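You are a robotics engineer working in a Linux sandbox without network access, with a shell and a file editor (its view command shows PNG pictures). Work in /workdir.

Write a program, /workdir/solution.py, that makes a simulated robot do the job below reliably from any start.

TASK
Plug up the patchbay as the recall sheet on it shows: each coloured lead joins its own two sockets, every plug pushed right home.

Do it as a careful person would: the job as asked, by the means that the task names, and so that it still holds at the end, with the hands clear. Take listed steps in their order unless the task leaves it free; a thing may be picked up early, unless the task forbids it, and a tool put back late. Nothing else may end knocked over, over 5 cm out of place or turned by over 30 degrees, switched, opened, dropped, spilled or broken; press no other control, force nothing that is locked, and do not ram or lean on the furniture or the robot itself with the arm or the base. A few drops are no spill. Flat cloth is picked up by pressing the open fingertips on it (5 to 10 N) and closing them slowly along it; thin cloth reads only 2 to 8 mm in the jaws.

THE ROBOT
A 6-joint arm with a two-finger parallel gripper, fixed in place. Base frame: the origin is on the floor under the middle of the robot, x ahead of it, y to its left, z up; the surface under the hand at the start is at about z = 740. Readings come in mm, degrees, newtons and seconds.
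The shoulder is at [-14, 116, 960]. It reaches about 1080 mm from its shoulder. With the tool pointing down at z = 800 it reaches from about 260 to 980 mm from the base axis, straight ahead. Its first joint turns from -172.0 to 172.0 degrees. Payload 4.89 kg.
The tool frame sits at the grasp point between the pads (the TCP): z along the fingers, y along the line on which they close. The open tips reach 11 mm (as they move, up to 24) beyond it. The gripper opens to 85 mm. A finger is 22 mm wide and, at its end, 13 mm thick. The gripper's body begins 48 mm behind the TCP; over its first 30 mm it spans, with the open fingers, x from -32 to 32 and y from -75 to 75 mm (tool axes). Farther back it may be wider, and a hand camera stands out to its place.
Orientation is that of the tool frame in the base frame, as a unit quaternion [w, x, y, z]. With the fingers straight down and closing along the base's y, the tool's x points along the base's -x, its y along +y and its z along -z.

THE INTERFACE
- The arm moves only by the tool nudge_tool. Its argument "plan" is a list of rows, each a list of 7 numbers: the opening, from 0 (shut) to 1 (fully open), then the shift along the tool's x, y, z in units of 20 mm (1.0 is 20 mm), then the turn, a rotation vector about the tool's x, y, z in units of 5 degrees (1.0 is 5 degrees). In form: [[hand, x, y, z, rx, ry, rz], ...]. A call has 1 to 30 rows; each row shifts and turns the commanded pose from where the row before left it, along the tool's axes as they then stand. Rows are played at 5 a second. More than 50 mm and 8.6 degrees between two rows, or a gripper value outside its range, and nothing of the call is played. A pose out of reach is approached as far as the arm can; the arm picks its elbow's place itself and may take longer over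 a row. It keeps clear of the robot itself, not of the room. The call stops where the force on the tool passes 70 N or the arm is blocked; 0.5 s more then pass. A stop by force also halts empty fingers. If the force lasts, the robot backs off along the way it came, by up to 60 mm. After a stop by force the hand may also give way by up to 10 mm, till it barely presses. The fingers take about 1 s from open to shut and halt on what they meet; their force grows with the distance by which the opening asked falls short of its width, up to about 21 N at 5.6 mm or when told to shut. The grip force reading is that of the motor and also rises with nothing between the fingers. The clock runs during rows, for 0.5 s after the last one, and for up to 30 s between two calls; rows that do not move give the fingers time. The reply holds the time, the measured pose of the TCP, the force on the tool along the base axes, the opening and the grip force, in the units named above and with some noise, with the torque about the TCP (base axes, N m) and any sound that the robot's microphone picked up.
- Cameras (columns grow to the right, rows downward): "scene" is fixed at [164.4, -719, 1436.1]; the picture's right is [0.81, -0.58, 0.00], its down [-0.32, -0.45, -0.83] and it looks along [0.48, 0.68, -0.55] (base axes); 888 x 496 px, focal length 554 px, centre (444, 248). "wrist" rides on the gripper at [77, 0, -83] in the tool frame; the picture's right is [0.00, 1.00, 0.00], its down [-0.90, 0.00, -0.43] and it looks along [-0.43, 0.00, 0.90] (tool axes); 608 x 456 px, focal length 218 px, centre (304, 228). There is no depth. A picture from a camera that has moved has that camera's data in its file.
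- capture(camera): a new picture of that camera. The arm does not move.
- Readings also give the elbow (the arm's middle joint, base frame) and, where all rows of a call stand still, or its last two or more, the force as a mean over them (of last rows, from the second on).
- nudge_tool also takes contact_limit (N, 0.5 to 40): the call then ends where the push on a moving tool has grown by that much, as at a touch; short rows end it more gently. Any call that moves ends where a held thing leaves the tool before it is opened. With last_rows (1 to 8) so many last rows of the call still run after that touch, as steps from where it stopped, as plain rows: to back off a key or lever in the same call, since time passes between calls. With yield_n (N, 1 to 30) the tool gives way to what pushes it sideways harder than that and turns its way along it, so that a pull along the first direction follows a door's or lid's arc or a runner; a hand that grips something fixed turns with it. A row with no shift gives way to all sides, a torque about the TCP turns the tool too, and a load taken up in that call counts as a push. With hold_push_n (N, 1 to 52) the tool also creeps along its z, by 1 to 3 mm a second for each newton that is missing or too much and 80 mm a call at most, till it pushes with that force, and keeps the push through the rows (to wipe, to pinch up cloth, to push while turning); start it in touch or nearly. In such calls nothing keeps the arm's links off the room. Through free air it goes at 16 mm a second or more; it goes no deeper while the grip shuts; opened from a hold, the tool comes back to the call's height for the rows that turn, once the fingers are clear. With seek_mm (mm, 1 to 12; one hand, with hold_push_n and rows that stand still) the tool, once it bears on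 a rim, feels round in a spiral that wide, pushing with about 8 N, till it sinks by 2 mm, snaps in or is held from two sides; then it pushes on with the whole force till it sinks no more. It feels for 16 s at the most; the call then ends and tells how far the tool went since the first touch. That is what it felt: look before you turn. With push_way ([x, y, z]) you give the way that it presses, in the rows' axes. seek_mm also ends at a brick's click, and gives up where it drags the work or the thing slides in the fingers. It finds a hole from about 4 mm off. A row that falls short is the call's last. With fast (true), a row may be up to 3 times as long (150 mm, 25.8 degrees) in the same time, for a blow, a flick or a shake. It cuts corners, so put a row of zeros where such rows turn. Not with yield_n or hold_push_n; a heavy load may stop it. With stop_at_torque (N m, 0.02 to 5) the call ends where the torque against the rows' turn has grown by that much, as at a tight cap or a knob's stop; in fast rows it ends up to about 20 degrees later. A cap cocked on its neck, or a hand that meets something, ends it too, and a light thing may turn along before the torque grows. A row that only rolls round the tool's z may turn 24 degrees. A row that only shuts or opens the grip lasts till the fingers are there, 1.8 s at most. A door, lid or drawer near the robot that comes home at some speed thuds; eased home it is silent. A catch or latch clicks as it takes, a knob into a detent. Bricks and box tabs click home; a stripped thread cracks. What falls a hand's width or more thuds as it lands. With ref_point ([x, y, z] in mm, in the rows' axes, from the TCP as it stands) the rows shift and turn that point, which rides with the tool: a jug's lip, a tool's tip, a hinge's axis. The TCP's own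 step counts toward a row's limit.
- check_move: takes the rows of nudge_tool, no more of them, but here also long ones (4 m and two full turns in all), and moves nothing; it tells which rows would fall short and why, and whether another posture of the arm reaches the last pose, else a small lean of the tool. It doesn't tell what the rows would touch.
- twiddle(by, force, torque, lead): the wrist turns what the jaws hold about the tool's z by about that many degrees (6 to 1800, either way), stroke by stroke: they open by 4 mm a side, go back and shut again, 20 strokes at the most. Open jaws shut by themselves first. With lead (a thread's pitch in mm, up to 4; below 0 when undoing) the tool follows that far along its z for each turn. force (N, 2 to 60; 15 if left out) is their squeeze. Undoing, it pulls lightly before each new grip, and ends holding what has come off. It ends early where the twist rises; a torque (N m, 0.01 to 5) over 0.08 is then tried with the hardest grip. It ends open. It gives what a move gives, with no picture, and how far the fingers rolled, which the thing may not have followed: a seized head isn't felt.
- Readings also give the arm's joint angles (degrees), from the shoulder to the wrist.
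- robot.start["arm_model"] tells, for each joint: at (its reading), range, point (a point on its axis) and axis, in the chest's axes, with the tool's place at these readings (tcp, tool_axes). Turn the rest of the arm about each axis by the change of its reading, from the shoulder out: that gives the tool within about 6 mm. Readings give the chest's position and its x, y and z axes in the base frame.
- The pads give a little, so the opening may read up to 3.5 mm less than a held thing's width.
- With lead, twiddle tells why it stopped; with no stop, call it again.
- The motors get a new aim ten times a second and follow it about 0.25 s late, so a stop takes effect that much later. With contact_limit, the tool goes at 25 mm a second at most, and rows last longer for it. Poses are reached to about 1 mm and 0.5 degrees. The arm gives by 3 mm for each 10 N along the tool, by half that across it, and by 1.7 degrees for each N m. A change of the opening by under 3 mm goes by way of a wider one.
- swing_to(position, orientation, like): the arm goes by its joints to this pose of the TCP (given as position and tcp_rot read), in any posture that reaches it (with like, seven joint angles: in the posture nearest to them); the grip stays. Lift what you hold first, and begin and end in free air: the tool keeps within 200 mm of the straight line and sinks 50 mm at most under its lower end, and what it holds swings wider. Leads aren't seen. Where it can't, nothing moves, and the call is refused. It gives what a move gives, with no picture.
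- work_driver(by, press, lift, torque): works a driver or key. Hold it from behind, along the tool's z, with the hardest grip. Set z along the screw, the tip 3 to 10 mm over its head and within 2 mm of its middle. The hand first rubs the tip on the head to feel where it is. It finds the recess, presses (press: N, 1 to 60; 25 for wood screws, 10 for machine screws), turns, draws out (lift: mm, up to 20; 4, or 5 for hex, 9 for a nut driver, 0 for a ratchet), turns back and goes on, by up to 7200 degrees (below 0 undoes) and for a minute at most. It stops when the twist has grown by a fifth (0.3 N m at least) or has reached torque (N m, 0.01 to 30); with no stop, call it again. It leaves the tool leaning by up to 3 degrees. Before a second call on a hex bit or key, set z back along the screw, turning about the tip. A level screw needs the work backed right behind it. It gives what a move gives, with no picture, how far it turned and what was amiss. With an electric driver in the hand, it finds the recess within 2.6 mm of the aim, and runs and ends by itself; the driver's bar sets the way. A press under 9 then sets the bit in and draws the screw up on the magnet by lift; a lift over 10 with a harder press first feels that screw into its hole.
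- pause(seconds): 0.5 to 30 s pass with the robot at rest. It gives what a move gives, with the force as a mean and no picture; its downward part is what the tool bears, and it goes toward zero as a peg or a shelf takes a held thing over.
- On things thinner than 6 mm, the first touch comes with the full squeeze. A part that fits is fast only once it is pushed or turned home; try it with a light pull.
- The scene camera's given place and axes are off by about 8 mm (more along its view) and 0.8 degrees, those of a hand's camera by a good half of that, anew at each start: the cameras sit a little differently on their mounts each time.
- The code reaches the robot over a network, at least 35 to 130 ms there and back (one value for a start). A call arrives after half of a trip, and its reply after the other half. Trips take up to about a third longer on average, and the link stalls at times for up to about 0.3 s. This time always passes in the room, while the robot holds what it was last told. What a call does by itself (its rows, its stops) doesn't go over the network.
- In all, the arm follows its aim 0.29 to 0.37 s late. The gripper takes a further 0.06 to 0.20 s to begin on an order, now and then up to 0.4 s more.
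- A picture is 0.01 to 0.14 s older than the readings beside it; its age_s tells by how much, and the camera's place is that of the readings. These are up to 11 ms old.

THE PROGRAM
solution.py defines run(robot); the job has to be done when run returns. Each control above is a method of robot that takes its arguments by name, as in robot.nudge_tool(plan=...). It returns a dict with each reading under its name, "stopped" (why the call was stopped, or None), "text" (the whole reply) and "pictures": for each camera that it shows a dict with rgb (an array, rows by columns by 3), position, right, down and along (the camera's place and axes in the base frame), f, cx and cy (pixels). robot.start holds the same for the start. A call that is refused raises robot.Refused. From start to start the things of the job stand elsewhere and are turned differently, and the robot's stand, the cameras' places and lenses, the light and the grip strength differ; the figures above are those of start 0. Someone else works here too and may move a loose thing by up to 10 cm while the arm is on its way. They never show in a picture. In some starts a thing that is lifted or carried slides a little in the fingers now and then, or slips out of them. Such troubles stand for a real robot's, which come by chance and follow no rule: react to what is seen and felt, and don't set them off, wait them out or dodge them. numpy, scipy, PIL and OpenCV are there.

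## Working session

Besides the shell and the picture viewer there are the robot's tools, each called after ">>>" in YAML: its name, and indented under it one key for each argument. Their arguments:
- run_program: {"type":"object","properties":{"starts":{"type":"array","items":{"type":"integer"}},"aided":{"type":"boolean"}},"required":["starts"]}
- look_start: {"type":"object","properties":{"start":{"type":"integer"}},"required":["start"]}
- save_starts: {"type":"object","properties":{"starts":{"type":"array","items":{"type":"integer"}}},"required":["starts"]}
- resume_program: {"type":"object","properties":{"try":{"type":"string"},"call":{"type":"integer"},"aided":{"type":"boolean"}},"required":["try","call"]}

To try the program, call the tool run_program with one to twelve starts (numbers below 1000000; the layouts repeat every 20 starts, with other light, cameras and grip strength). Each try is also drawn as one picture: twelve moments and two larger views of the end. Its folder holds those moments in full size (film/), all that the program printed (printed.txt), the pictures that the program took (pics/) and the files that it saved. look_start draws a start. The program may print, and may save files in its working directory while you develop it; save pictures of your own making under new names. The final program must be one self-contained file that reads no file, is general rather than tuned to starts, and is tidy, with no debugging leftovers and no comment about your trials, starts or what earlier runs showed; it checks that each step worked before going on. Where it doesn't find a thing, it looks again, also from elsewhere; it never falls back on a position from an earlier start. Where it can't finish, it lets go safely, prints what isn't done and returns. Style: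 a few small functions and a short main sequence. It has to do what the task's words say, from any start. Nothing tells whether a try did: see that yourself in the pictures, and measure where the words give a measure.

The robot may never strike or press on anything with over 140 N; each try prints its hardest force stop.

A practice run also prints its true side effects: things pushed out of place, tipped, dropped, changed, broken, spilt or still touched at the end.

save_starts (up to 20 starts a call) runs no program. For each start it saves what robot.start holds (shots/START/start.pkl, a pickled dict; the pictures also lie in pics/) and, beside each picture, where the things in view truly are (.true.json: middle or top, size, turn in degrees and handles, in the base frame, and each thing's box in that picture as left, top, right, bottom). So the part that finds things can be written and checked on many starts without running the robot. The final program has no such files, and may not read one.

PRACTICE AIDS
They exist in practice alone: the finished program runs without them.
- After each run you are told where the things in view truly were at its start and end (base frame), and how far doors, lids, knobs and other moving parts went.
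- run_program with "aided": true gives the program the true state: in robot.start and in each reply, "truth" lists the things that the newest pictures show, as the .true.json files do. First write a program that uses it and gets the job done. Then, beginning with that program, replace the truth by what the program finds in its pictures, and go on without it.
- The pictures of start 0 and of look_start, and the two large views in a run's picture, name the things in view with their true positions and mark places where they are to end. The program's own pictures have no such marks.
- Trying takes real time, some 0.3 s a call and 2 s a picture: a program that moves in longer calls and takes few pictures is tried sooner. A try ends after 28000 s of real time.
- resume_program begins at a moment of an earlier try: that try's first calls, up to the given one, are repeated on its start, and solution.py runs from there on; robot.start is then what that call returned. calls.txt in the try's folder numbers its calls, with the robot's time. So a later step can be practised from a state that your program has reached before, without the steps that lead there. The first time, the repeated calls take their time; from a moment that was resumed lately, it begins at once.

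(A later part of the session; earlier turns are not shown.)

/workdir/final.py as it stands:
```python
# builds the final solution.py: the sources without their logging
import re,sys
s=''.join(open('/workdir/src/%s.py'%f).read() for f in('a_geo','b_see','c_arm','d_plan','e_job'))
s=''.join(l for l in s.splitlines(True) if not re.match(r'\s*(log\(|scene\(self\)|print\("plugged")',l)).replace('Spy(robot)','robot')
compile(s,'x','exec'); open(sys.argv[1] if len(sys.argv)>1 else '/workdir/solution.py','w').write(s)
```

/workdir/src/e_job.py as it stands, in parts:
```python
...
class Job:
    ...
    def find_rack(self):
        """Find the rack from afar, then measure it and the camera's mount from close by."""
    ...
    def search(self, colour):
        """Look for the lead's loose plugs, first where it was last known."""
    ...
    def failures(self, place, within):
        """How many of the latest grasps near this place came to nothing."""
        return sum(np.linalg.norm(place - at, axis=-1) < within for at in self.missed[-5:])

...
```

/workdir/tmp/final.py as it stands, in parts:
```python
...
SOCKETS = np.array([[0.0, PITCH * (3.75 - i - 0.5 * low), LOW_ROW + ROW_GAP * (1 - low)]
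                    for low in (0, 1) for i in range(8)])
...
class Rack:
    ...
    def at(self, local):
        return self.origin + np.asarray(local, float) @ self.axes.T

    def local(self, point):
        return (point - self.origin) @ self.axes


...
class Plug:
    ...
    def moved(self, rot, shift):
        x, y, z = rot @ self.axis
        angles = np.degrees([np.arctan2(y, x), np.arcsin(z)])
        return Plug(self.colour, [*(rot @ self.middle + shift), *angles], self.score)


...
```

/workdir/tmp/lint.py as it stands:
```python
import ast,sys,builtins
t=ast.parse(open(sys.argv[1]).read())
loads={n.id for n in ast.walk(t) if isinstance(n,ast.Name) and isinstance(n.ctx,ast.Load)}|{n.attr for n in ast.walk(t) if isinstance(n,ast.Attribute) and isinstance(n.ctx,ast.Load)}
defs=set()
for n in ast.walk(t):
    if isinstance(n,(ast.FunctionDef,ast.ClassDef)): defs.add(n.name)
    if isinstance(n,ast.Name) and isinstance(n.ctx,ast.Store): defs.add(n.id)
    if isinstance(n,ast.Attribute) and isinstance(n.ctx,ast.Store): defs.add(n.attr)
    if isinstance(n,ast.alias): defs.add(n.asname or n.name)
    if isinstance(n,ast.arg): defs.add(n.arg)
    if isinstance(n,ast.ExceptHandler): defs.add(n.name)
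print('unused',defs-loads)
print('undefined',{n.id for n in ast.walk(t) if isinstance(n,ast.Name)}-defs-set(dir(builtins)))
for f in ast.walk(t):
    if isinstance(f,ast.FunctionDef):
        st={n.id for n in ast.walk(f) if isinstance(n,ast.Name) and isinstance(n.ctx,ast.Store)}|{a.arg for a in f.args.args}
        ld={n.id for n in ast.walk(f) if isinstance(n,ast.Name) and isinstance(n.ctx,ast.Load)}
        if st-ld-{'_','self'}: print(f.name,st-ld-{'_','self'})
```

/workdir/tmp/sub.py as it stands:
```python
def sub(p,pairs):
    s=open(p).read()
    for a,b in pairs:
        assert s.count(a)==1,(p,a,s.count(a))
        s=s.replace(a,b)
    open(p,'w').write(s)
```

View /workdir/runs/046_start423/film.png

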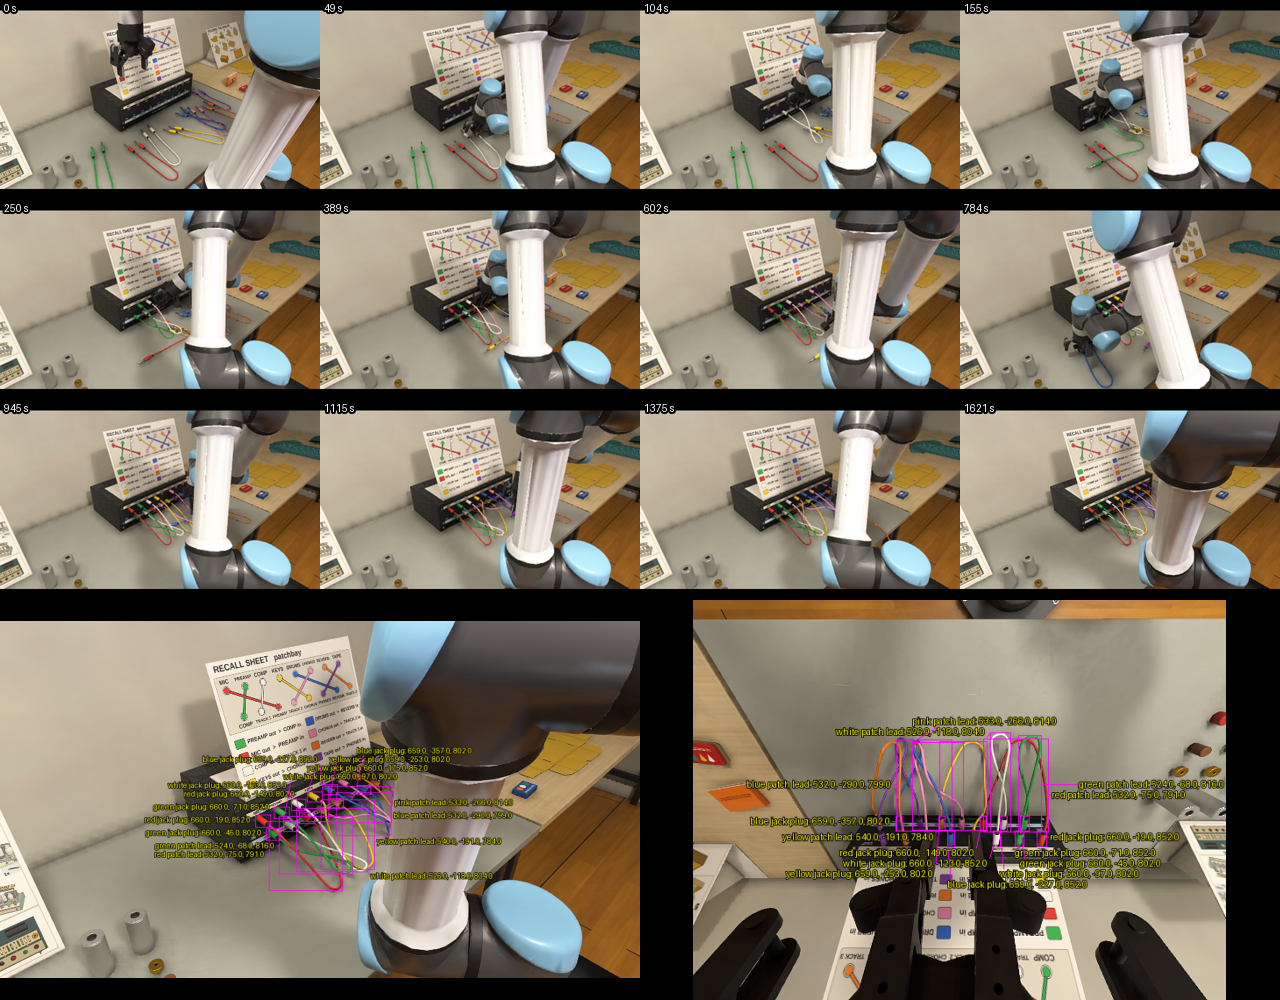

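```bash
cd /workdir && cat src/e_job.py
```

```text
# Heights of a plug over the table: carried past the sockets, and with its whole lead hanging free.
CARRY, HANG = 155, 460
# The bother from which a plug counts as blocked, and the gap from which it counts as not home.
BLOCKED, PROUD = 300, 1.8


class Job:
    """What is known of the rack and the leads, and the steps that plug them."""

    def __init__(self, robot):
        self.arm, self.mount, self.next_grip = Arm(robot), np.zeros(6), GRIP
        self.plugged, self.proud, self.places, self.missed = {}, {}, {}, []
        self.tries = [[] for _ in SOCKETS]

    def look(self):
        return Paint(View(self.arm.picture(), self.mount), self.balance)

    def look_down(self, x, y):
        """Look at the table round a place in the rack's frame."""
        self.arm.move(self.rack.at([np.clip(x + 35, -310, -55), y, 225]), tool_rot(self.rack.yaw, 5), step=45, still=1)
        return self.look()

    def look_at_panel(self, y):
        self.arm.move(self.rack.at([-40, y, 215]), tool_rot(self.rack.yaw, 10), step=45, still=1)
        return self.look()

    def seated(self, colour, socket, out=0.0):
        return Plug(colour, [*self.rack.at(SOCKETS[socket] - [COLLAR + out, 0, 0]), self.rack.yaw, 0])

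    def holding(self, grip, place, heading=0.0):
        """The hand's pose with the held plug level at a place in the rack's frame."""
        return hand_pose(grip, Plug(None, [*self.rack.at(place), self.rack.yaw + heading, 0]))

    def find_rack(self):
        """Find the rack from afar, then measure it and the camera's mount from close by."""
        arm, enough = self.arm, 0.4 * (len(SOCKETS) - len(self.plugged))
        for y in (0, -150, 150):
            arm.move(np.array([450, y, 1020.0]), tool_rot(0, 45), step=45, still=1)
            far = arm.picture()
            rack, _, nuts = calibrate([far], spot_rack(View(far, self.mount), 740)[0], self.mount)
            log("far", rack.pose, nuts)
            if nuts < enough:
                continue
            pictures = []
            for *place, yaw, tilt in [(-110, 0, 200, 0, 62), (-90, -60, 170, 35, 45), (-90, 60, 170, -35, 45),
                                      (-60, 0, 160, 0, 25)]:
                arm.move(rack.at(place), tool_rot(rack.yaw + yaw, tilt), step=45, still=2)
                pictures.append(arm.picture())
            rack, mount, nuts = calibrate(pictures, rack, self.mount)
            log("rack", rack.pose, mount, nuts)
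            if nuts >= enough:
                view, table = View(pictures[-1], mount), rack.at(patch_of(range(-140, -20, 4), range(-150, 150, 4)))
                self.rack, self.mount, self.balance = rack, mount, grey_gains(view.sample(view.rgb, table[None]))
                return True
        return False

    def find_patch(self):
        """Read the recall sheet."""
        for place in ([-120, 0, 415], [-160, 40, 430], [-100, -40, 390]):
            self.arm.move(self.rack.at(place), tool_rot(self.rack.yaw, 65), step=45, still=1)
            self.patch = read_sheet(View(self.arm.picture(), self.mount), self.rack)
            if self.patch:
                return True
        return False

    def find_leads(self):
        """Note roughly where each lead's plugs lie."""
        paints = [self.look_down(-150, y) for y in (-200, 200)]
        for colour, (lower, _) in self.patch.items():
            plugs = [plug for paint in paints for plug in self.loose_plugs(paint, colour)]
            plugs = [plug for plug in plugs if plug.score > max(p.score for p in plugs) - 0.2]
            places = [self.rack.local(p.middle)[:2] for p in plugs] or [(-130, SOCKETS[lower, 1])]
            self.places[colour] = np.median(places, axis=0)
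        log("places", {c: p.round() for c, p in self.places.items()})

    def as_expected(self, paint):
        """Whether the rack stands where it did and its plugs are still in; takes note of what has changed."""
        nuts, y = set(find_nuts(paint.view, self.rack, 4)), self.rack.local(paint.view.eye)[1]
        if not nuts and sum(s not in self.plugged and abs(at[1] - y) < 150 for s, at in enumerate(SOCKETS)) > 3:
            log("RACK GONE")
            return not self.find_rack()
        came_out = [s for s, colour in self.plugged.items() if s in nuts and not shows(paint, self.seated(colour, s))]
        for socket in came_out:
            log("CAME OUT", socket)
            self.places[self.plugged.pop(socket)] = np.array([-120, SOCKETS[socket, 1]])
        return not came_out

    def loose_plugs(self, paint, colour):
        """The plugs of this colour in the picture that are in no socket."""
        taken = [paint.view.pixel(self.seated(c, s).middle) for s, c in self.plugged.items() if c == colour]
        found = []
        for height in (RADIUS, 45):
            for plug in find_plugs(paint, colour, self.rack.table + height):
                pixel, (x, y, _) = paint.view.pixel(plug.middle), self.rack.local(plug.middle)
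                likely = plug.score > 0.55 if x < -12 else plug.score > 0.65 and abs(y) > 270
                if likely and all(np.linalg.norm(pixel - t) > 9 for t in taken):
                    found.append(plug)
                    taken.append(pixel)
        return sorted(found, key=lambda plug: -plug.score)

    def has_room(self, pos, rot):
        """Whether the hand can take this pose, clear of the rack and of the plugs in it."""
        x, y, z = self.rack.local(pos + HAND @ rot.T).T
        plugs = np.array([any(abs(at - SOCKETS[s, 1]) < 45 for s in self.plugged) for at in y])
        front = np.where(plugs & (z > 45), -44, -3)
        return can_reach(pos, rot) and not np.any((x > front) & (abs(y) < 258) & (z < 160))

    def grasp_for(self, plug):
        """The hand's pose and opening to take a plug, if need be askew, upright or even backward; or None."""
        for yaw, rise in ((plug.yaw, plug.rise), (plug.yaw, -TILT), (plug.yaw + 180, -plug.rise)):
            for off in (0, 7, -7, 14, -14, 21, -21):
                pos, rot = hand_pose(self.next_grip, Plug(None, [*plug.middle, yaw + off, np.clip(rise, -20, 12)]))
                if self.has_room(pos, rot):
                    return pos, rot, NARROW + 0.45 * abs(off)
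        return None

    def bother(self, paint, plug):
        """How awkward it would be to take this plug; from BLOCKED on, its lead is better drawn clear first."""
        place = self.rack.local(plug.middle)
        if not (grasp := self.grasp_for(plug)):
            return np.inf
        pads = plug.middle + patch_of(range(-8, 17, 4), (-25, -20, -15, 15, 20, 25)) @ plug.axes().T
        clutter = 1 - paint.view.sample(paint.bare(), pads[None]).mean()
        buried = plug.colour not in self.plugged.values() and covered(place, self.patch, self.plugged, 25) > 0
        blocks = buried + self.failures(plug.middle, 15) + misfit(grasp[1], plug)
        astray = np.linalg.norm(place[:2] - self.places[plug.colour])
        return BLOCKED * blocks + 200 * clutter + 80 * (1 - plug.score) + 0.1 * astray

    def search(self, colour):
        """Look for the lead's loose plugs, first where it was last known."""
        x, y = self.places[colour]
        for x, y in [(x, y), (x - 110, 0.7 * y), (-200, np.copysign(300, y)), (-200, 0), (-200, np.copysign(300, -y))]:
            paint = self.look_down(x, np.clip(y, -430, 400))
            plugs = self.loose_plugs(paint, colour)[:2]
            plugs = [p for p in plugs if p.score > min(0.7, plugs[0].score - 0.15) and self.failures(p.middle, 15) < 2]
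            log("search", (round(x), round(y)), [(self.rack.local(p.middle).round(), int(p.yaw), round(float(p.score), 2), np.round(self.bother(paint, p))) for p in plugs])
            if plugs:
                break
        return paint, plugs

    def failures(self, place, within):
        """How many of the latest grasps near this place came to nothing."""
        return sum(np.linalg.norm(place - at, axis=-1) < within for at in self.missed[-5:])

    def clear_spot(self, paint, colour, socket, side, later=frozenset()):
        """The cost and place of the best spot on that side of the socket for a plug to lie while `later` is plugged."""
        bare, y0 = paint.bare(but=colour), SOCKETS[socket, 1]
        next_up = [self.places[c] for c, ends in self.patch.items() if set(ends) & later and c != colour]
        free_ends = [self.places[c] for c, ends in self.patch.items() if sum(s in self.plugged for s in ends) == 1
                     and c != colour]

        def cost(x, y):
            around = self.rack.at([x, y, 3] + patch_of(range(-50, 51, 3), side * np.arange(-40, 66, 3)))
            clutter = 1 - paint.view.sample(bare, around[None]).mean()
            buried = sum(bool(covered((x + 45, y), self.patch, {*self.plugged, *later}, m)) for m in (35, 60))
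            across = sum(min(y, y0) - 50 < at[1] < max(y, y0) + 50 for at in next_up)
            crowded = sum(max(1 - abs(at[0] - x) / 80, 0) for at in free_ends if abs(at[1] - y) < 150)
            remote = 0.1 * abs(x + 220) + 0.5 * max(abs(y) - 310, 0)
            cramped = not can_reach(*self.holding(GRIP, [x - 25, y, RADIUS], 80 * side))
            return 150 * clutter + 50 * (buried + crowded + cramped) + 40 * across + remote

        return min((cost(x, y), (x, y)) for x in range(-300, -179, 20) for y in y0 + side * np.array([150, 170, 190]))

    def choose(self, paint, plugs, zone, steps):
        """The handiest plug and its bother; for a lead's first plug also the spot to lay its other one on.

        A lead lies down tidily only toward the side that it is already bent to."""
        colour, socket, _ = steps[0]
        later = {socket, *(s for _, s, _ in takewhile(lambda step: step[0] != colour, steps[1:]))}
        spots = {way: self.clear_spot(zone, colour, socket, way, later) for way in (1, -1)} if zone else {0: (0, None)}
        options = [(np.inf, np.inf, None, None)]
        for plug in plugs:
            bent, bother = sum((p.middle - plug.middle) @ plug.side for p in plugs), self.bother(paint, plug)
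            for way, (cost, spot) in spots.items():
                options.append((bother + cost + 70 * (bent * way < 0), bother, plug, spot))
        log("spots", spots, "->", min(options, key=lambda option: option[0])[::3])
        return min(options, key=lambda option: option[0])[1:]

    def hover(self, pos, rot, opening):
        """Come down over a grasp from above."""
        self.arm.opening = opening
        self.arm.follow([(np.r_[pos[:2], self.rack.table + CARRY + 25], rot), (pos + 70 * UP, rot)], step=35, still=1)

    def touch_down(self, pos, rot, opening):
        """Lower the hand to a grasp; False if it meets something on the way."""
        self.arm.opening = opening
        self.arm.move(pos + 22 * UP, rot, step=20)
        self.arm.move(pos - 2.5 * UP, rot, step=2, contact_limit=4)
        log("down", self.arm.pos - pos, self.arm.force, opening)
        return self.arm.pos[2] < max(pos[2], self.rack.table + RADIUS - GRIP.middle[2]) + 2.5

    def measure(self, far, plug):
        """Measure a plug from close by, or from elsewhere if it is hidden there; ends over it. None if it is gone."""
        self.hover(*self.grasp_for(plug))
        near = self.look()
        found = locate(far, plug, near, self.loose_plugs(near, plug.colour), self.rack.table)
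        if not found:
            near = self.look_down(*self.rack.local(plug.middle + 100 * plug.axis)[:2])
            found = locate(far, plug, near, self.loose_plugs(near, plug.colour), self.rack.table)
            log("second view", found and found.score)
        log("fit", found and (self.rack.local(found.middle), found.pose[3:], found.score))
        if not (grasp := found and self.grasp_for(found)):
            return None
        if np.linalg.norm(self.arm.pos - grasp[0]) > 110 or self.arm.rot[:, 1] @ grasp[1][:, 1] < 0.7:
            self.let_go()
            self.hover(*grasp)
        return found

    def make_room(self, plug):
        """Come down ahead of a plug, slide back along it and spread the fingers, to push its neighbours aside."""
        arm, (pos, rot, _) = self.arm, self.grasp_for(plug)
        ahead = pos + 60 * plug.axis * [1, 1, 0]
        if not self.has_room(ahead, rot):
            return False
        arm.move(pos + 25 * UP)
        if not self.touch_down(ahead, rot, OPEN):
            return False
        arm.move(arm.pos + 0.7 * UP)
        arm.move(np.r_[pos[:2], arm.pos[2]], step=4, contact_limit=5)
        log("slid", arm.pos - pos, arm.force)
        arm.grip(2 * OPEN)
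        return True

    def pick(self, plug):
        """Shut the fingers on a plug's barrel and lift it; gives where it sits in the hand, or None."""
        arm = self.arm
        arm.move(arm.pos + 0.7 * UP)
        arm.grip(0)
        level = arm.rot @ tool_rot(0, TILT).T
        grip = Plug(plug.colour, plug.moved(level.T, -level.T @ arm.pos).pose * [1, 0, 1, 0, 1])
        log("shut", arm.width, grip.pose, arm.force)
        back = arm.pos - 35 * plug.axis * [1, 1, 0] + 9 * UP
        if self.holds_plug() and self.has_room(back, arm.rot):  # its tip may lie under another lead
            arm.follow([(arm.pos + 6 * UP, arm.rot), (back, arm.rot)], step=5, contact_limit=5)
        return grip if self.holds_plug() and self.lift() else None

    def holds_plug(self):
        return 12.5 < self.arm.width < 15.5

    def let_go(self):
        """Open the fingers and take the hand up out of the leads."""
        arm = self.arm
        arm.relax()
        arm.grip(max(arm.opening, OPEN))
        back = arm.pos - 35 * arm.rot[:, 2]
        arm.follow([(back, arm.rot), (np.r_[back[:2], max(back[2], self.rack.table + 195)], arm.rot)], step=25)

    def lift(self):
        """Lift the held plug, gently among other leads; if its lead is caught, lay it down again."""
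        arm, start = self.arm, self.arm.pos
        among = covered(self.rack.local(start) + [30, 0, 0], self.patch, self.plugged, 40)
        pace = {"step": 5, "contact_limit": 8} if among else {"step": 22}
        if arm.move(np.r_[start[:2], self.rack.table + CARRY + 20], **pace):
            return True
        if arm.width > 1.5:
            arm.move(start + 5 * UP, step=5, contact_limit=12)
        arm.grip(OPEN)
        return False

    def lay_partner(self, grip, socket, spot):
        """Lift the whole lead, and lower it so that its free plug comes to lie at the spot."""
        (x, y), y0 = spot, SOCKETS[socket, 1]
        start, hang = self.rack.local(self.arm.pos), np.array([x + 80, y0 + 1.08 * (y - y0), HANG])
        path = [[np.clip(start[0], -200, -130), start[1], HANG + 40], hang + 40 * UP, hang]
        if not self.arm.follow([self.holding(grip, place) for place in path], step=28, still=3):
            return False
        self.places[grip.colour] = np.array(spot)
        return self.arm.move(*self.holding(grip, [-85, y0, CARRY]), step=22)

    def see_grip(self, grip):
        """Measure the held plug and the sockets anew; None if the plug can't go in as it is held."""
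< truncated lines 275-288 >
...d

        def pose(out):
            return hand_pose(grip, self.seated(grip.colour, socket, out), lean)

        pos, rot = pose(48)
        above = pos + self.rack.axes @ [-18, -0.6 * lean, CARRY - SOCKETS[socket, 2]]
        if not arm.follow([(above, rot), (pos, rot)], step=20, still=1):
            return None
        for reach in (4, 6, 8):
            if not (grip := self.see_grip(grip)):
                return None
            arm.settle(*pose(35))
            arm.move(*pose(20), step=1.5, contact_limit=8)
            log("enter", self.rack.axes.T @ (arm.pos - pose(0)[0]), arm.force)
            if 24 < (pose(0)[0] - arm.pos) @ inward < 33:
                arm.follow([], still=3, hold_push_n=9, seek_mm=reach, push_way=(arm.rot.T @ inward).tolist())
                log("seek", self.rack.axes.T @ (arm.pos - pose(0)[0]), arm.force)
            if (pose(0)[0] - arm.pos) @ inward < 24:
                return grip
            arm.move(*pose(48), step=10, still=1)
        return None

    def gap(self, paint, colour, socket):
        """How far the plug stands out of its socket; None if it isn't seen there."""
        fits = [fit_plug([paint], self.seated(colour, socket, out), [6] + [0.01] * 4, ENDS) for out in range(0, 25, 6)]
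        gaps = [(fit.score, -self.rack.local(fit.middle)[0] - COLLAR) for fit in fits]
        score, gap = max(((score, gap) for score, gap in gaps if gap > -3), key=lambda pair: pair[0], default=(0, 0))
        log("gap", socket, gap, score)
        return gap if score > 0.45 else None

    def push_home(self, grip, socket, lean, snaps):
        """Push until the plug snaps home, taking a new hold where that is needed; else draw it out again."""
        arm, inward = self.arm, self.rack.inward
        for _ in range(3):
            home = hand_pose(grip, self.seated(grip.colour, socket), lean)[0]
            arm.move(arm.pos + ((home - arm.pos) @ inward + 6) * inward, step=1.5, contact_limit=21, still=1)
            if arm.snaps > snaps and arm.force @ inward > -10:  # stopped by the catch, short of the very end
                log("stopped", self.rack.axes.T @ (arm.pos - home), arm.force)
                arm.move(arm.pos + 4.5 * inward, step=1.5, still=1)
            short = (home - arm.pos) @ inward
            log("push", self.rack.axes.T @ (arm.pos - home), arm.force, arm.snaps - snaps)
            if arm.snaps > snaps and short < 2.5:
                return True
            arm.relax()
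            arm.grip(OPEN)
            gap = self.gap(self.look(), grip.colour, socket)
            if gap is not None and gap < 1.5:
                return True
            grip = self.regrip(grip.colour, socket, max(short, 2) if gap is None else gap, lean)
            if not self.holds_plug():
                break
        if not arm.move(arm.pos - 45 * inward, step=3, contact_limit=20):
            arm.grip(OPEN)
        return False

    def regrip(self, colour, socket, gap, lean):
        """Take hold of a plug that stands out of its socket; one that droops from its tip is raised level."""
        grip = Plug(colour, grip_for(lean).pose + [2, 0, 0, 0, 0])
        pos, rot = hand_pose(grip, self.seated(colour, socket, gap), lean)
        droop = np.clip(gap - 18, 0, 8)
        self.arm.settle(pos - droop * UP, rot)
        self.arm.grip(0)
        if droop:
            self.arm.move(pos, step=2, contact_limit=8)
        return grip

    def spot_beside(self, paint, colour, socket):
        """The best spot on either side of a socket, and that side."""
        return min((*self.clear_spot(paint, colour, socket, side), side) for side in (1, -1))[1:]

    def put_down(self, colour, socket):
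        """Lay what the fingers still hold on a clear part of the table."""
        arm = self.arm
        arm.follow([], still=4)
        self.places[colour] = self.rack.local(arm.pos)[:2]
        if arm.opening == 0 and arm.width > 1.5 and self.lift():
            spot, side = self.spot_beside(self.look_down(-260, SOCKETS[socket, 1]), None, socket)
            arm.follow([self.holding(GRIP, [*spot, z], 80 * side) for z in (CARRY, 55)], step=25)
            arm.move(*self.holding(GRIP, [*spot, RADIUS], 80 * side), step=4, contact_limit=3)
            self.places[colour] = np.array(spot)

    def cable_grasp(self, paint, colour, miss, heading):
        """The hand's pose for a clear stretch of the cable, where `miss` of its place is least; or None."""
        points, yaws, scores = find_cable(paint, colour, self.rack.table + 2.5)
        good = (scores > 0.3) & (self.rack.local(points)[:, 0] < -110) & (self.failures(points, 35) == 0)
        good &= np.linalg.norm(wrist_at(points + 20 * UP, tool_rot(0, 0)), axis=1) > FOLDED
        if not good.any():
            return None
        points, yaws, scores = points[good], yaws[good], scores[good]
        buried = np.array([covered(place, self.patch, self.plugged, 20) > 0 for place in self.rack.local(points)])
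        i = np.argmax(scores - 0.008 * miss(points) - 0.3 * buried)
        log("cable", self.rack.local(points[i]), yaws[i], scores[i])
        return points[i] + 23 * UP, tool_rot((yaws[i] - heading + 90) % 180 - 90 + heading, 0), NARROW

    def tail_grasp(self, plug):
        """The hand's pose for the cable just behind a plug, if that lies close to the panel; else None."""
        tails = [Plug(None, [*(plug.middle - back * plug.axis), plug.yaw, 0]) for back in (35, 45, 55)]
        grasps = [g for g in map(self.grasp_for, tails) if g and not self.failures(g[0], 15)]
        return grasps[0] if grasps and self.rack.local(plug.middle)[0] > -70 else None

    def take_cable(self, zone, colour, miss, heading=0.0, plug=None):
        """Grasp the cable behind its plug, or else on a clear stretch after a second look; False if it isn't held."""
        arm, grasp = self.arm, plug and self.tail_grasp(plug)
        if not (rough := grasp or self.cable_grasp(zone, colour, miss, self.rack.yaw + heading)):
            return False
        self.hover(*rough)
        if not grasp:
            near = self.look()
            grasp = self.cable_grasp(near, colour, lambda at: np.linalg.norm(at - rough[0], axis=1), near.view.yaw)
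        if grasp:
            self.touch_down(*grasp)
            arm.relax()
            arm.grip(0)
            log("cable shut", arm.width, self.rack.local(arm.pos), grasp is rough)
        held = grasp and 1.5 < arm.width < 10
        self.missed = [] if held else [*self.missed, rough[0]]
        return held

    def move_lead(self, colour):
        """Draw an unplugged lead out by its bend, and lay it down beside the rack, askew so that its plugs part."""
        arm, rack, plugs = self.arm, self.rack, self.rack.at([*self.places[colour], 0])
        others = [self.places[c][1] for c in self.patch if c != colour and c not in self.plugged.values()]
        sides = sorted((-325, 325), key=lambda y: abs(y - self.places[colour][1]))
        y = max(sides, key=lambda y: min([130] + [abs(y - other) for other in others]))
        zone = self.look_down(-290, self.places[colour][1])
        if not self.take_cable(zone, colour, lambda points: off_far_end(points, plugs), np.copysign(20, y)):
            return
        dx, dy, _ = plugs - arm.pos
        yaw = wrap(heading_of(arm.rot) - np.degrees(np.arctan2(dy, dx)) - np.copysign(50, y))
        rot = tool_rot(rack.yaw + np.clip(yaw, -120, 100), 0)
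        path = [(-240, rack.local(arm.pos)[1], 440), (-200, y, 440), (-20, y, 390), (-50, y, 310), (-230, y, 210)]
        if arm.follow([(arm.pos + 280 * UP, arm.rot)] + [(rack.at(p), rot) for p in path], step=28):
            arm.move(rack.at([-300, y, 45]), step=22)
            self.places[colour] = np.array([-100, 0.9 * y])
        else:
            self.places[colour] = rack.local(arm.pos)[:2]
            arm.move(rack.at([-260, self.places[colour][1], 45]), step=22)

    def free_end(self, colour, socket, plug):
        """Draw the free end of a half plugged lead to a clear spot, its plug pointing away from the socket."""
        arm, rack, anchor = self.arm, self.rack, self.seated(colour, socket).middle
        y0 = SOCKETS[socket, 1]

        def miss(points):
            return abs(np.linalg.norm(points - plug.middle, axis=1) - 55) if plug else off_far_end(points, anchor)

        zone = self.look_down(-300, y0)
        if not self.take_cable(zone, colour, miss, plug=plug):
            return
        (x, y), side = self.spot_beside(zone, colour, socket)
        onward = plug.middle - arm.pos if plug else arm.pos - anchor
        rot = tool_rot(rack.yaw + side * (80 if -arm.rot[:, 0] @ onward > 0 else -100), 0)
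        clear = rack.at([-310, np.clip(rack.local(arm.pos)[1], y0 - 150, y0 + 150), 110])
        path = [(arm.pos + 25 * UP, arm.rot), (clear, arm.rot), (rack.at([x, y - 30 * side, 110]), rot),
                (rack.at([x, y - 55 * side, 45]), rot)]
        if not arm.follow(path, step=5, contact_limit=7):
            arm.move(np.r_[arm.pos[:2], rack.table + 45], step=5, contact_limit=7)
        self.places[colour] = rack.local(arm.pos)[:2] + [0, 50 * side]

    def plug_in(self, steps, before):
        """Try the first of the steps; tells what came of it, as `before` does for the earlier tries."""
        colour, socket, lean = steps[0]
        log("==", colour, socket, lean, before)
        self.next_grip = grip_for(lean)
        anchor = next((s for s, c in self.plugged.items() if c == colour), None)
        zone = self.look_down(-260, SOCKETS[socket, 1]) if anchor is None else None
        paint, plugs = self.search(colour)
        if not self.as_expected(paint):
            return "changed"
        bother, plug, spot = self.choose(paint, plugs, zone, steps)
        if plugs:
            self.places[colour] = self.rack.local((plug or plugs[0]).middle)[:2]
        if (before[-1:] in (["not in"], ["home"]) or not plug) and self.found_in(colour, socket):
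            return "found in"
        misses = list(takewhile(lambda outcome: outcome != "pulled", before[::-1])).count("missed")
        if not plug or misses > 1 or (bother >= BLOCKED and before[-2:] != ["pulled"] * 2):
            if anchor is None:
                self.move_lead(colour)
            else:
                self.free_end(colour, anchor, plugs[0] if plugs else None)
            log("pulled", self.rack.local(self.arm.pos), self.arm.width, self.arm.force)
            return "pulled"
        exact = self.measure(paint, plug)
        reached = exact and self.touch_down(*self.grasp_for(exact))
        if exact and not reached and before[-1:] != ["made room"] and self.make_room(exact):
            return "made room"
        if not (grip := reached and self.pick(exact)):
            self.missed.append(plug.middle)
            return "missed"
        self.missed, snaps = [], self.arm.snaps
        ready = not misfit(self.arm.rot, exact) and (not spot or self.lay_partner(grip, socket, spot))
        held = ready and self.enter(grip, socket, lean)
        if held and self.push_home(held, socket, lean, snaps):
            self.plugged[socket] = colour
            return "home"
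        scene(self)
        self.put_down(colour, socket)
        return "not in"

    def found_in(self, colour, socket):
        """Whether the socket has its plug after all; if that stands out, it is pushed home."""
        paint = self.look_at_panel(SOCKETS[socket, 1])
        gap = self.gap(paint, colour, socket)
        if gap is None or not shows(paint, self.seated(colour, socket, gap)):
            return False
        self.plugged[socket] = colour
        if gap > PROUD:
            self.press_again(socket, gap)
        return socket in self.plugged

    def inspect(self):
        """Look along the panel, and note how far any plug stands out of its socket."""
        gaps = {}
        for y in (-130, 0, 130):
            paint = self.look_at_panel(y)
            self.as_expected(paint)
            for socket, colour in self.plugged.items():
                if abs(SOCKETS[socket, 1] - y) < 110 and (gap := self.gap(paint, colour, socket)) is not None:
                    gaps[socket] = min(gap, gaps.get(socket, gap))
        usual = np.median([0, 0, *gaps.values()])
        self.proud = {socket: gap for socket, gap in gaps.items() if socket in self.plugged and gap > usual + PROUD}

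    def press_again(self, socket, gap):
        """Push home a plug that has crept out of its socket."""
        colour, lean = self.plugged[socket], lean_for(socket, self.plugged)
        log("PRESS AGAIN", socket, gap, lean)
        if lean is not None:
            pos, rot = hand_pose(grip_for(lean), self.seated(colour, socket, gap), lean)
            self.arm.opening = OPEN
            self.arm.move(pos - 150 * rot[:, 2], rot)
            self.arm.move(pos - 10 * rot[:, 2], step=5, contact_limit=6)
            if not self.push_home(self.regrip(colour, socket, gap, lean), socket, lean, self.arm.snaps):
                self.put_down(self.plugged.pop(socket), socket)
            self.let_go()

    def mend(self):
        """Inspect the plugs and push home those that stand out, until none does or that is of no use."""
        self.inspect()
        for _ in range(2):
            if self.proud:
                for socket, gap in self.proud.items():
                    self.press_again(socket, gap)
                self.inspect()

    def plug_all(self):
        """Plug whatever can be reached, trying each socket several times if need be."""
        tries = self.tries
        while steps := plan(self.patch, self.places, self.plugged, {s for s, t in enumerate(tries) if len(t) >= 20}):
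            socket = steps[0][1]
            tries[socket].append(self.plug_in(steps, tries[socket]))
            self.let_go()
            if self.plugged and tries[socket][-1] not in ("home", "made room"):
                self.mend()
        print("plugged", len(self.plugged), "tries", {s: t for s, t in enumerate(tries) if t and t != ["home"]})

    def finish(self):
        """Plug, inspect and mend, a few times over if need be."""
        for _ in range(3):
            self.plug_all()
            self.mend()
            if not self.undone():
                break
        self.arm.move(self.rack.at([-250, 0, 350]))

    def undone(self):
        home = set(self.plugged) - set(self.proud)
        return [colour for colour, ends in self.patch.items() if not home.issuperset(ends)]


def run(robot):
    job = Job(Spy(robot))
    if not (job.find_rack() and job.find_patch()):
        print("Nothing is plugged: the patchbay or its recall sheet was not found.")
        return
    try:
        job.find_leads()
        job.finish()
    except robot.Refused as refusal:
        print("Stopped, as the robot refused a move:", refusal)
        job.let_go()
    undone = job.undone()
    print("Not plugged right home: " + ", ".join(undone) if undone else "Every lead is plugged as the sheet shows.")
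```

```bash
cd /workdir && ls -d */ | head -30; ls tries 2>/dev/null | tail -5; cat > tmp/far_scores.py <<'EOF'
import re,glob
rows=[]
for f in sorted(glob.glob('**/printed.txt',recursive=True)):
    m=re.search(r'(\d{3})',f)
    if not m or int(m.group(1))<34: continue
    L=open(f).read().splitlines()
    for i,l in enumerate(L):
        if ' search ' in ' '+l:
            for a in re.findall(r'array\(\[\s*(-?\d+)\.?,\s*(-?\d+)\.?,\s*(-?\d+)\.?\]\),\s*(-?\d+),\s*([\d.]+)',l):
                x,y,z,yaw,s=map(float,a)
                if abs(y)>330:
                    nxt=[k for k in L[i+1:i+9] if 'shut' in k or 'fit' in k]
                    rows.append((abs(y),f[-32:-12],x,y,s,[n[:70] for n in nxt[:2]]))
for r in sorted(rows): print(r[1:5], r[5] if r[4]<0.78 else '')
print(len(rows))
EOF
python3 tmp/far_scores.py | tail -90
```

```text
__pycache__/
pics/
runs/
shots/
src/
src_old1/
src_old2/
src_old3/
src_old4/
src_old5/
src_old6/
src_old7/
src_old8/
src_old9/
start0/
tmp/
0
```

```bash
cd /workdir && ls runs | tail -5; ls runs/046* | head; f=$(ls runs/046*/*423*/printed.txt 2>/dev/null || find runs -path '*046*' -name printed.txt | head -1); echo $f; grep -m5 search $f
```

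```text
046_start419
046_start421
046_start423
046_start426
046_start430
runs/046_start412:
calls.txt
film
film.png
log.txt
pics
printed.txt
solution.py

runs/046_start413:
runs/046_start417/printed.txt
```

```bash
cd /workdir && ls runs/046_start423; wc runs/046_start423/*.txt; grep -m6 search runs/046_start423/log.txt
```

```text
calls.txt
film
film.png
log.txt
pics
printed.txt
solution.py
  790  3160 17706 runs/046_start423/calls.txt
  674  6221 35578 runs/046_start423/log.txt
    5    54   377 runs/046_start423/printed.txt
 1469  9435 53661 total
[20 35 56] search (-94, 156) [(array([-98., 179.,   7.]), -12, 0.98, np.float64(4.0)), (array([-89., 133.,   7.]), -12, 0.97, np.float64(5.0))]
[43 83 141] search (-220, 307) [(array([-226.,  290.,    7.]), 76, 0.85, np.float64(35.0))]
[63 122 213] search (-46, 393) [(array([-44., 417.,   7.]), -20, 0.94, np.float64(7.0)), (array([-46., 370.,   7.]), -20, 0.93, np.float64(8.0))]
[85 167 292] search (-220, 319) [(array([-208.,  310.,    7.]), 76, 0.9, np.float64(10.0))]
[108 209 377] search (-135, 260) [(array([-141.,  239.,    7.]), 4, 0.99, np.float64(3.0)), (array([-131.,  284.,    7.]), 4, 0.97, np.float64(5.0))]
[131 257 476] search (-220, 255) [(array([-213.,  260.,    7.]), 84, 0.99, np.float64(2.0))]
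```

```bash
cd /workdir && sed -i "s#glob.glob('\*\*/printed.txt',recursive=True)#glob.glob('runs/*/log.txt')#; s#f\[-32:-12\]#f[5:-8]#" tmp/far_scores.py && python3 tmp/far_scores.py > tmp/far.txt; tail -1 tmp/far.txt; grep -E '0\.(5|6|7[0-7])[0-9]*\) ' tmp/far.txt | cut -c1-220 | tail -70
```

```text
309
('045_start404', -23.0, 338.0, 0.72) ['[67 134 246] fit (array([-22.7, 338.1,   7. ]), array([25.1, -0. ]), n', '[71 142 252] shut 14.00 [  6.8  -0.  -21.3  -0.    0.2] [-1.1  0.1  0.']
('040_start352', 41.0, -352.0, 0.77) ['[361 727 1437] fit (array([  40.9, -350.3,    7.3]), array([12.5,  1.7', '[365 734 1448] shut 14.20 [  5.6  -0.  -21.7  -0.   -4.9] [ 0.  -0.2  ']
('046_start414', -104.0, 352.0, 0.77) ['[63 127 243] fit (array([-103.7,  351.4,    7.4]), array([ 0.3, -0.8])', '[67 135 249] shut 14.10 [  5.5  -0.  -21.   -0.    0.1] [-0.2  0.6  0.']
('045_start400', -114.0, 359.0, 0.73) ['[197 356 615] fit (array([-119.2,  341.7,    7.3]), array([ 9.5, -0.2]']
('043_start367', -38.0, 373.0, 0.67) []
('044_start367', -33.0, 377.0, 0.55) ['[40 516 375] fit None']
('040_start5016', -39.0, 412.0, 0.75) ['[67 132 234] fit (array([-38.8, 410.2,   6.5]), array([-24.4,  -1.1]),', '[71 140 240] shut 14.10 [  4.7   0.  -20.8  -0.    0. ] [ 0.  -0.4 -0.']
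('046_start423', -312.0, -436.0, 0.57) ['[714 1450 2819] fit None']
('046_start423', -326.0, -438.0, 0.57) ['[752 1529 2895] cable shut 3.50 [-341.3 -170.6   24.9] False']
('044_start367', -94.0, 486.0, 0.56) ['[40 516 375] fit None']
('043_start367', -86.0, 503.0, 0.56) ['[44 306 388] fit None']
('046_start423', -118.0, -562.0, 0.56) ['[728 1483 2852] fit (array([ -82.1, -594.5,   12. ]), array([-88.2,  -']
('046_start423', -83.0, -578.0, 0.61) ['[714 1450 2819] fit None']
('046_start423', -82.0, -579.0, 0.55) ['[679 1373 2704] cable shut 0.00 [-134.  -192.2   24.8] False']
('046_start423', -84.0, -581.0, 0.6) ['[698 1411 2766] cable shut 0.40 [-166.3 -190.    24.7] False']
('046_start423', -113.0, -582.0, 0.56) ['[728 1483 2852] fit (array([ -82.1, -594.5,   12. ]), array([-88.2,  -']
('046_start423', -50.0, -602.0, 0.58) ['[654 1322 2642] fit (array([ -57. , -589.8,   18. ]), array([-39.5,  -']
```

```bash
cd /workdir && cp -r src src_old10 && cat > tmp/ed.py <<'EOF'
exec(open('tmp/sub.py').read())
sub('src/e_job.py',[
('''    def as_expected(self, paint):
''','''    def rack_moved(self):
        """Find the rack anew; the earlier measures stay unless it has moved."""
        earlier = self.rack, self.mount, self.balance
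        if self.find_rack() and abs(self.rack.at(SOCKETS) - earlier[0].at(SOCKETS)).max() > 5:
            return True
        self.rack, self.mount, self.balance = earlier
        return False

    def as_expected(self, paint):
'''),
('''            return not self.find_rack()
''','''            return not self.rack_moved()
'''),
('''                likely = plug.score > 0.55 if x < -12 else plug.score > 0.65 and abs(y) > 270
''','''                likely = (x < -12 or abs(y) > 270) and plug.score > (0.7 if abs(y) > 360 else 0.55 if x < -12 else 0.65)
'''),
('''        good = (scores > 0.3) & (self.rack.local(points)[:, 0] < -110) & (self.failures(points, 35) == 0)
''','''        x, y, _ = self.rack.local(points).T
        good = (scores > 0.3) & (x < -110) & (abs(y) < 480) & (self.failures(points, 35) == 0)
'''),
])
EOF
python3 tmp/ed.py && python3 final.py && python3 tmp/lint.py solution.py; awk 'length>120' solution.py; wc -l solution.py; grep -n -E 'log\(|Spy|scene\(|sab|truth|open\(' solution.py; grep -n "def find_cable" -A32 solution.py; python3 -c "import solution"
```

```text
unused {'__init__', 'run', '_'}
undefined set()
1107 solution.py
367:def find_cable(paint, colour, height):
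368-    """Places where this lead lies with bare table on both sides: the points, their yaws and how clear they are."""
369-    view, mask, bare = paint.view, paint.cable(colour), paint.bare()
370-    ground = [*view.eye[:2], height] + patch_of(range(-80, 250, 2), range(-250, 250, 2)) @ turn("z", view.yaw).T
371-    seen = view.sample(mask, ground.reshape(-1, 250, 3))
372-    wide = cv2.dilate(np.uint8(cv2.blur(seen, (15, 15)) > 0.8), np.ones((61, 61)))
373-    points = ground[((seen > 0.6) & (wide == 0)).ravel()]
374-    points = np.r_[ground[:1], points[::len(points) // 3000 + 1]]
375-    line, pad = patch_of(range(-12, 13, 4), [0]), patch_of(range(-12, 13, 6), (8, 12, 16, 20, 24))
376-    yaws = np.arange(-90, 90, 10)
377-    scores = np.prod([[view.sample(image, points[:, None] + offsets @ turn("z", yaw).T).mean(1) for yaw in yaws]
378-                      for image, offsets in ((mask, line), (bare, pad), (bare, -pad))], axis=0)
379-    return points, yaws[scores.argmax(0)], scores.max(0)
380-
381-
382-def off_far_end(points, root):
383-    """How far each point of a cable is from the place just short of its farthest reach from `root`."""
384-    reach = np.linalg.norm(points - root, axis=1)
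385-    return abs(reach - reach.max() + 20)
386-
387-
388-# The hand's forward tilt on a plug, its sideways lean under a taken socket, and its openings round a plug.
389-TILT, ROLL, OPEN, NARROW = 20.0, 38.0, 22.0, 18.0
390-# Where a plug sits in the hand, in level axes at the TCP, and the corners of the hand in its own axes.
391-GRIP = Plug(None, [5.0, 0, -20.5, 0, 0])
392-HAND = np.array([(x, side * y, z) for side in (-1, 1) for x, y, z in [
393-    (-11, 25, 22), (11, 25, 22), (-18, 50, -25), (18, 50, -25), (-32, 45, -48), (32, 45, -48), (100, 45, -75)]])
394-# The least distance of the wrist from the shoulder that keeps the arm clear of the robot's body.
395-FOLDED = 303.0
396-
397-
398-def grip_for(lean):
399-    """How a plug is to be held; a hand that leans must tilt further, or its body meets the rack's top edge."""
```

```bash
cd /workdir && cp solution.py tmp/final_047.py
```

```text
(no output)
```

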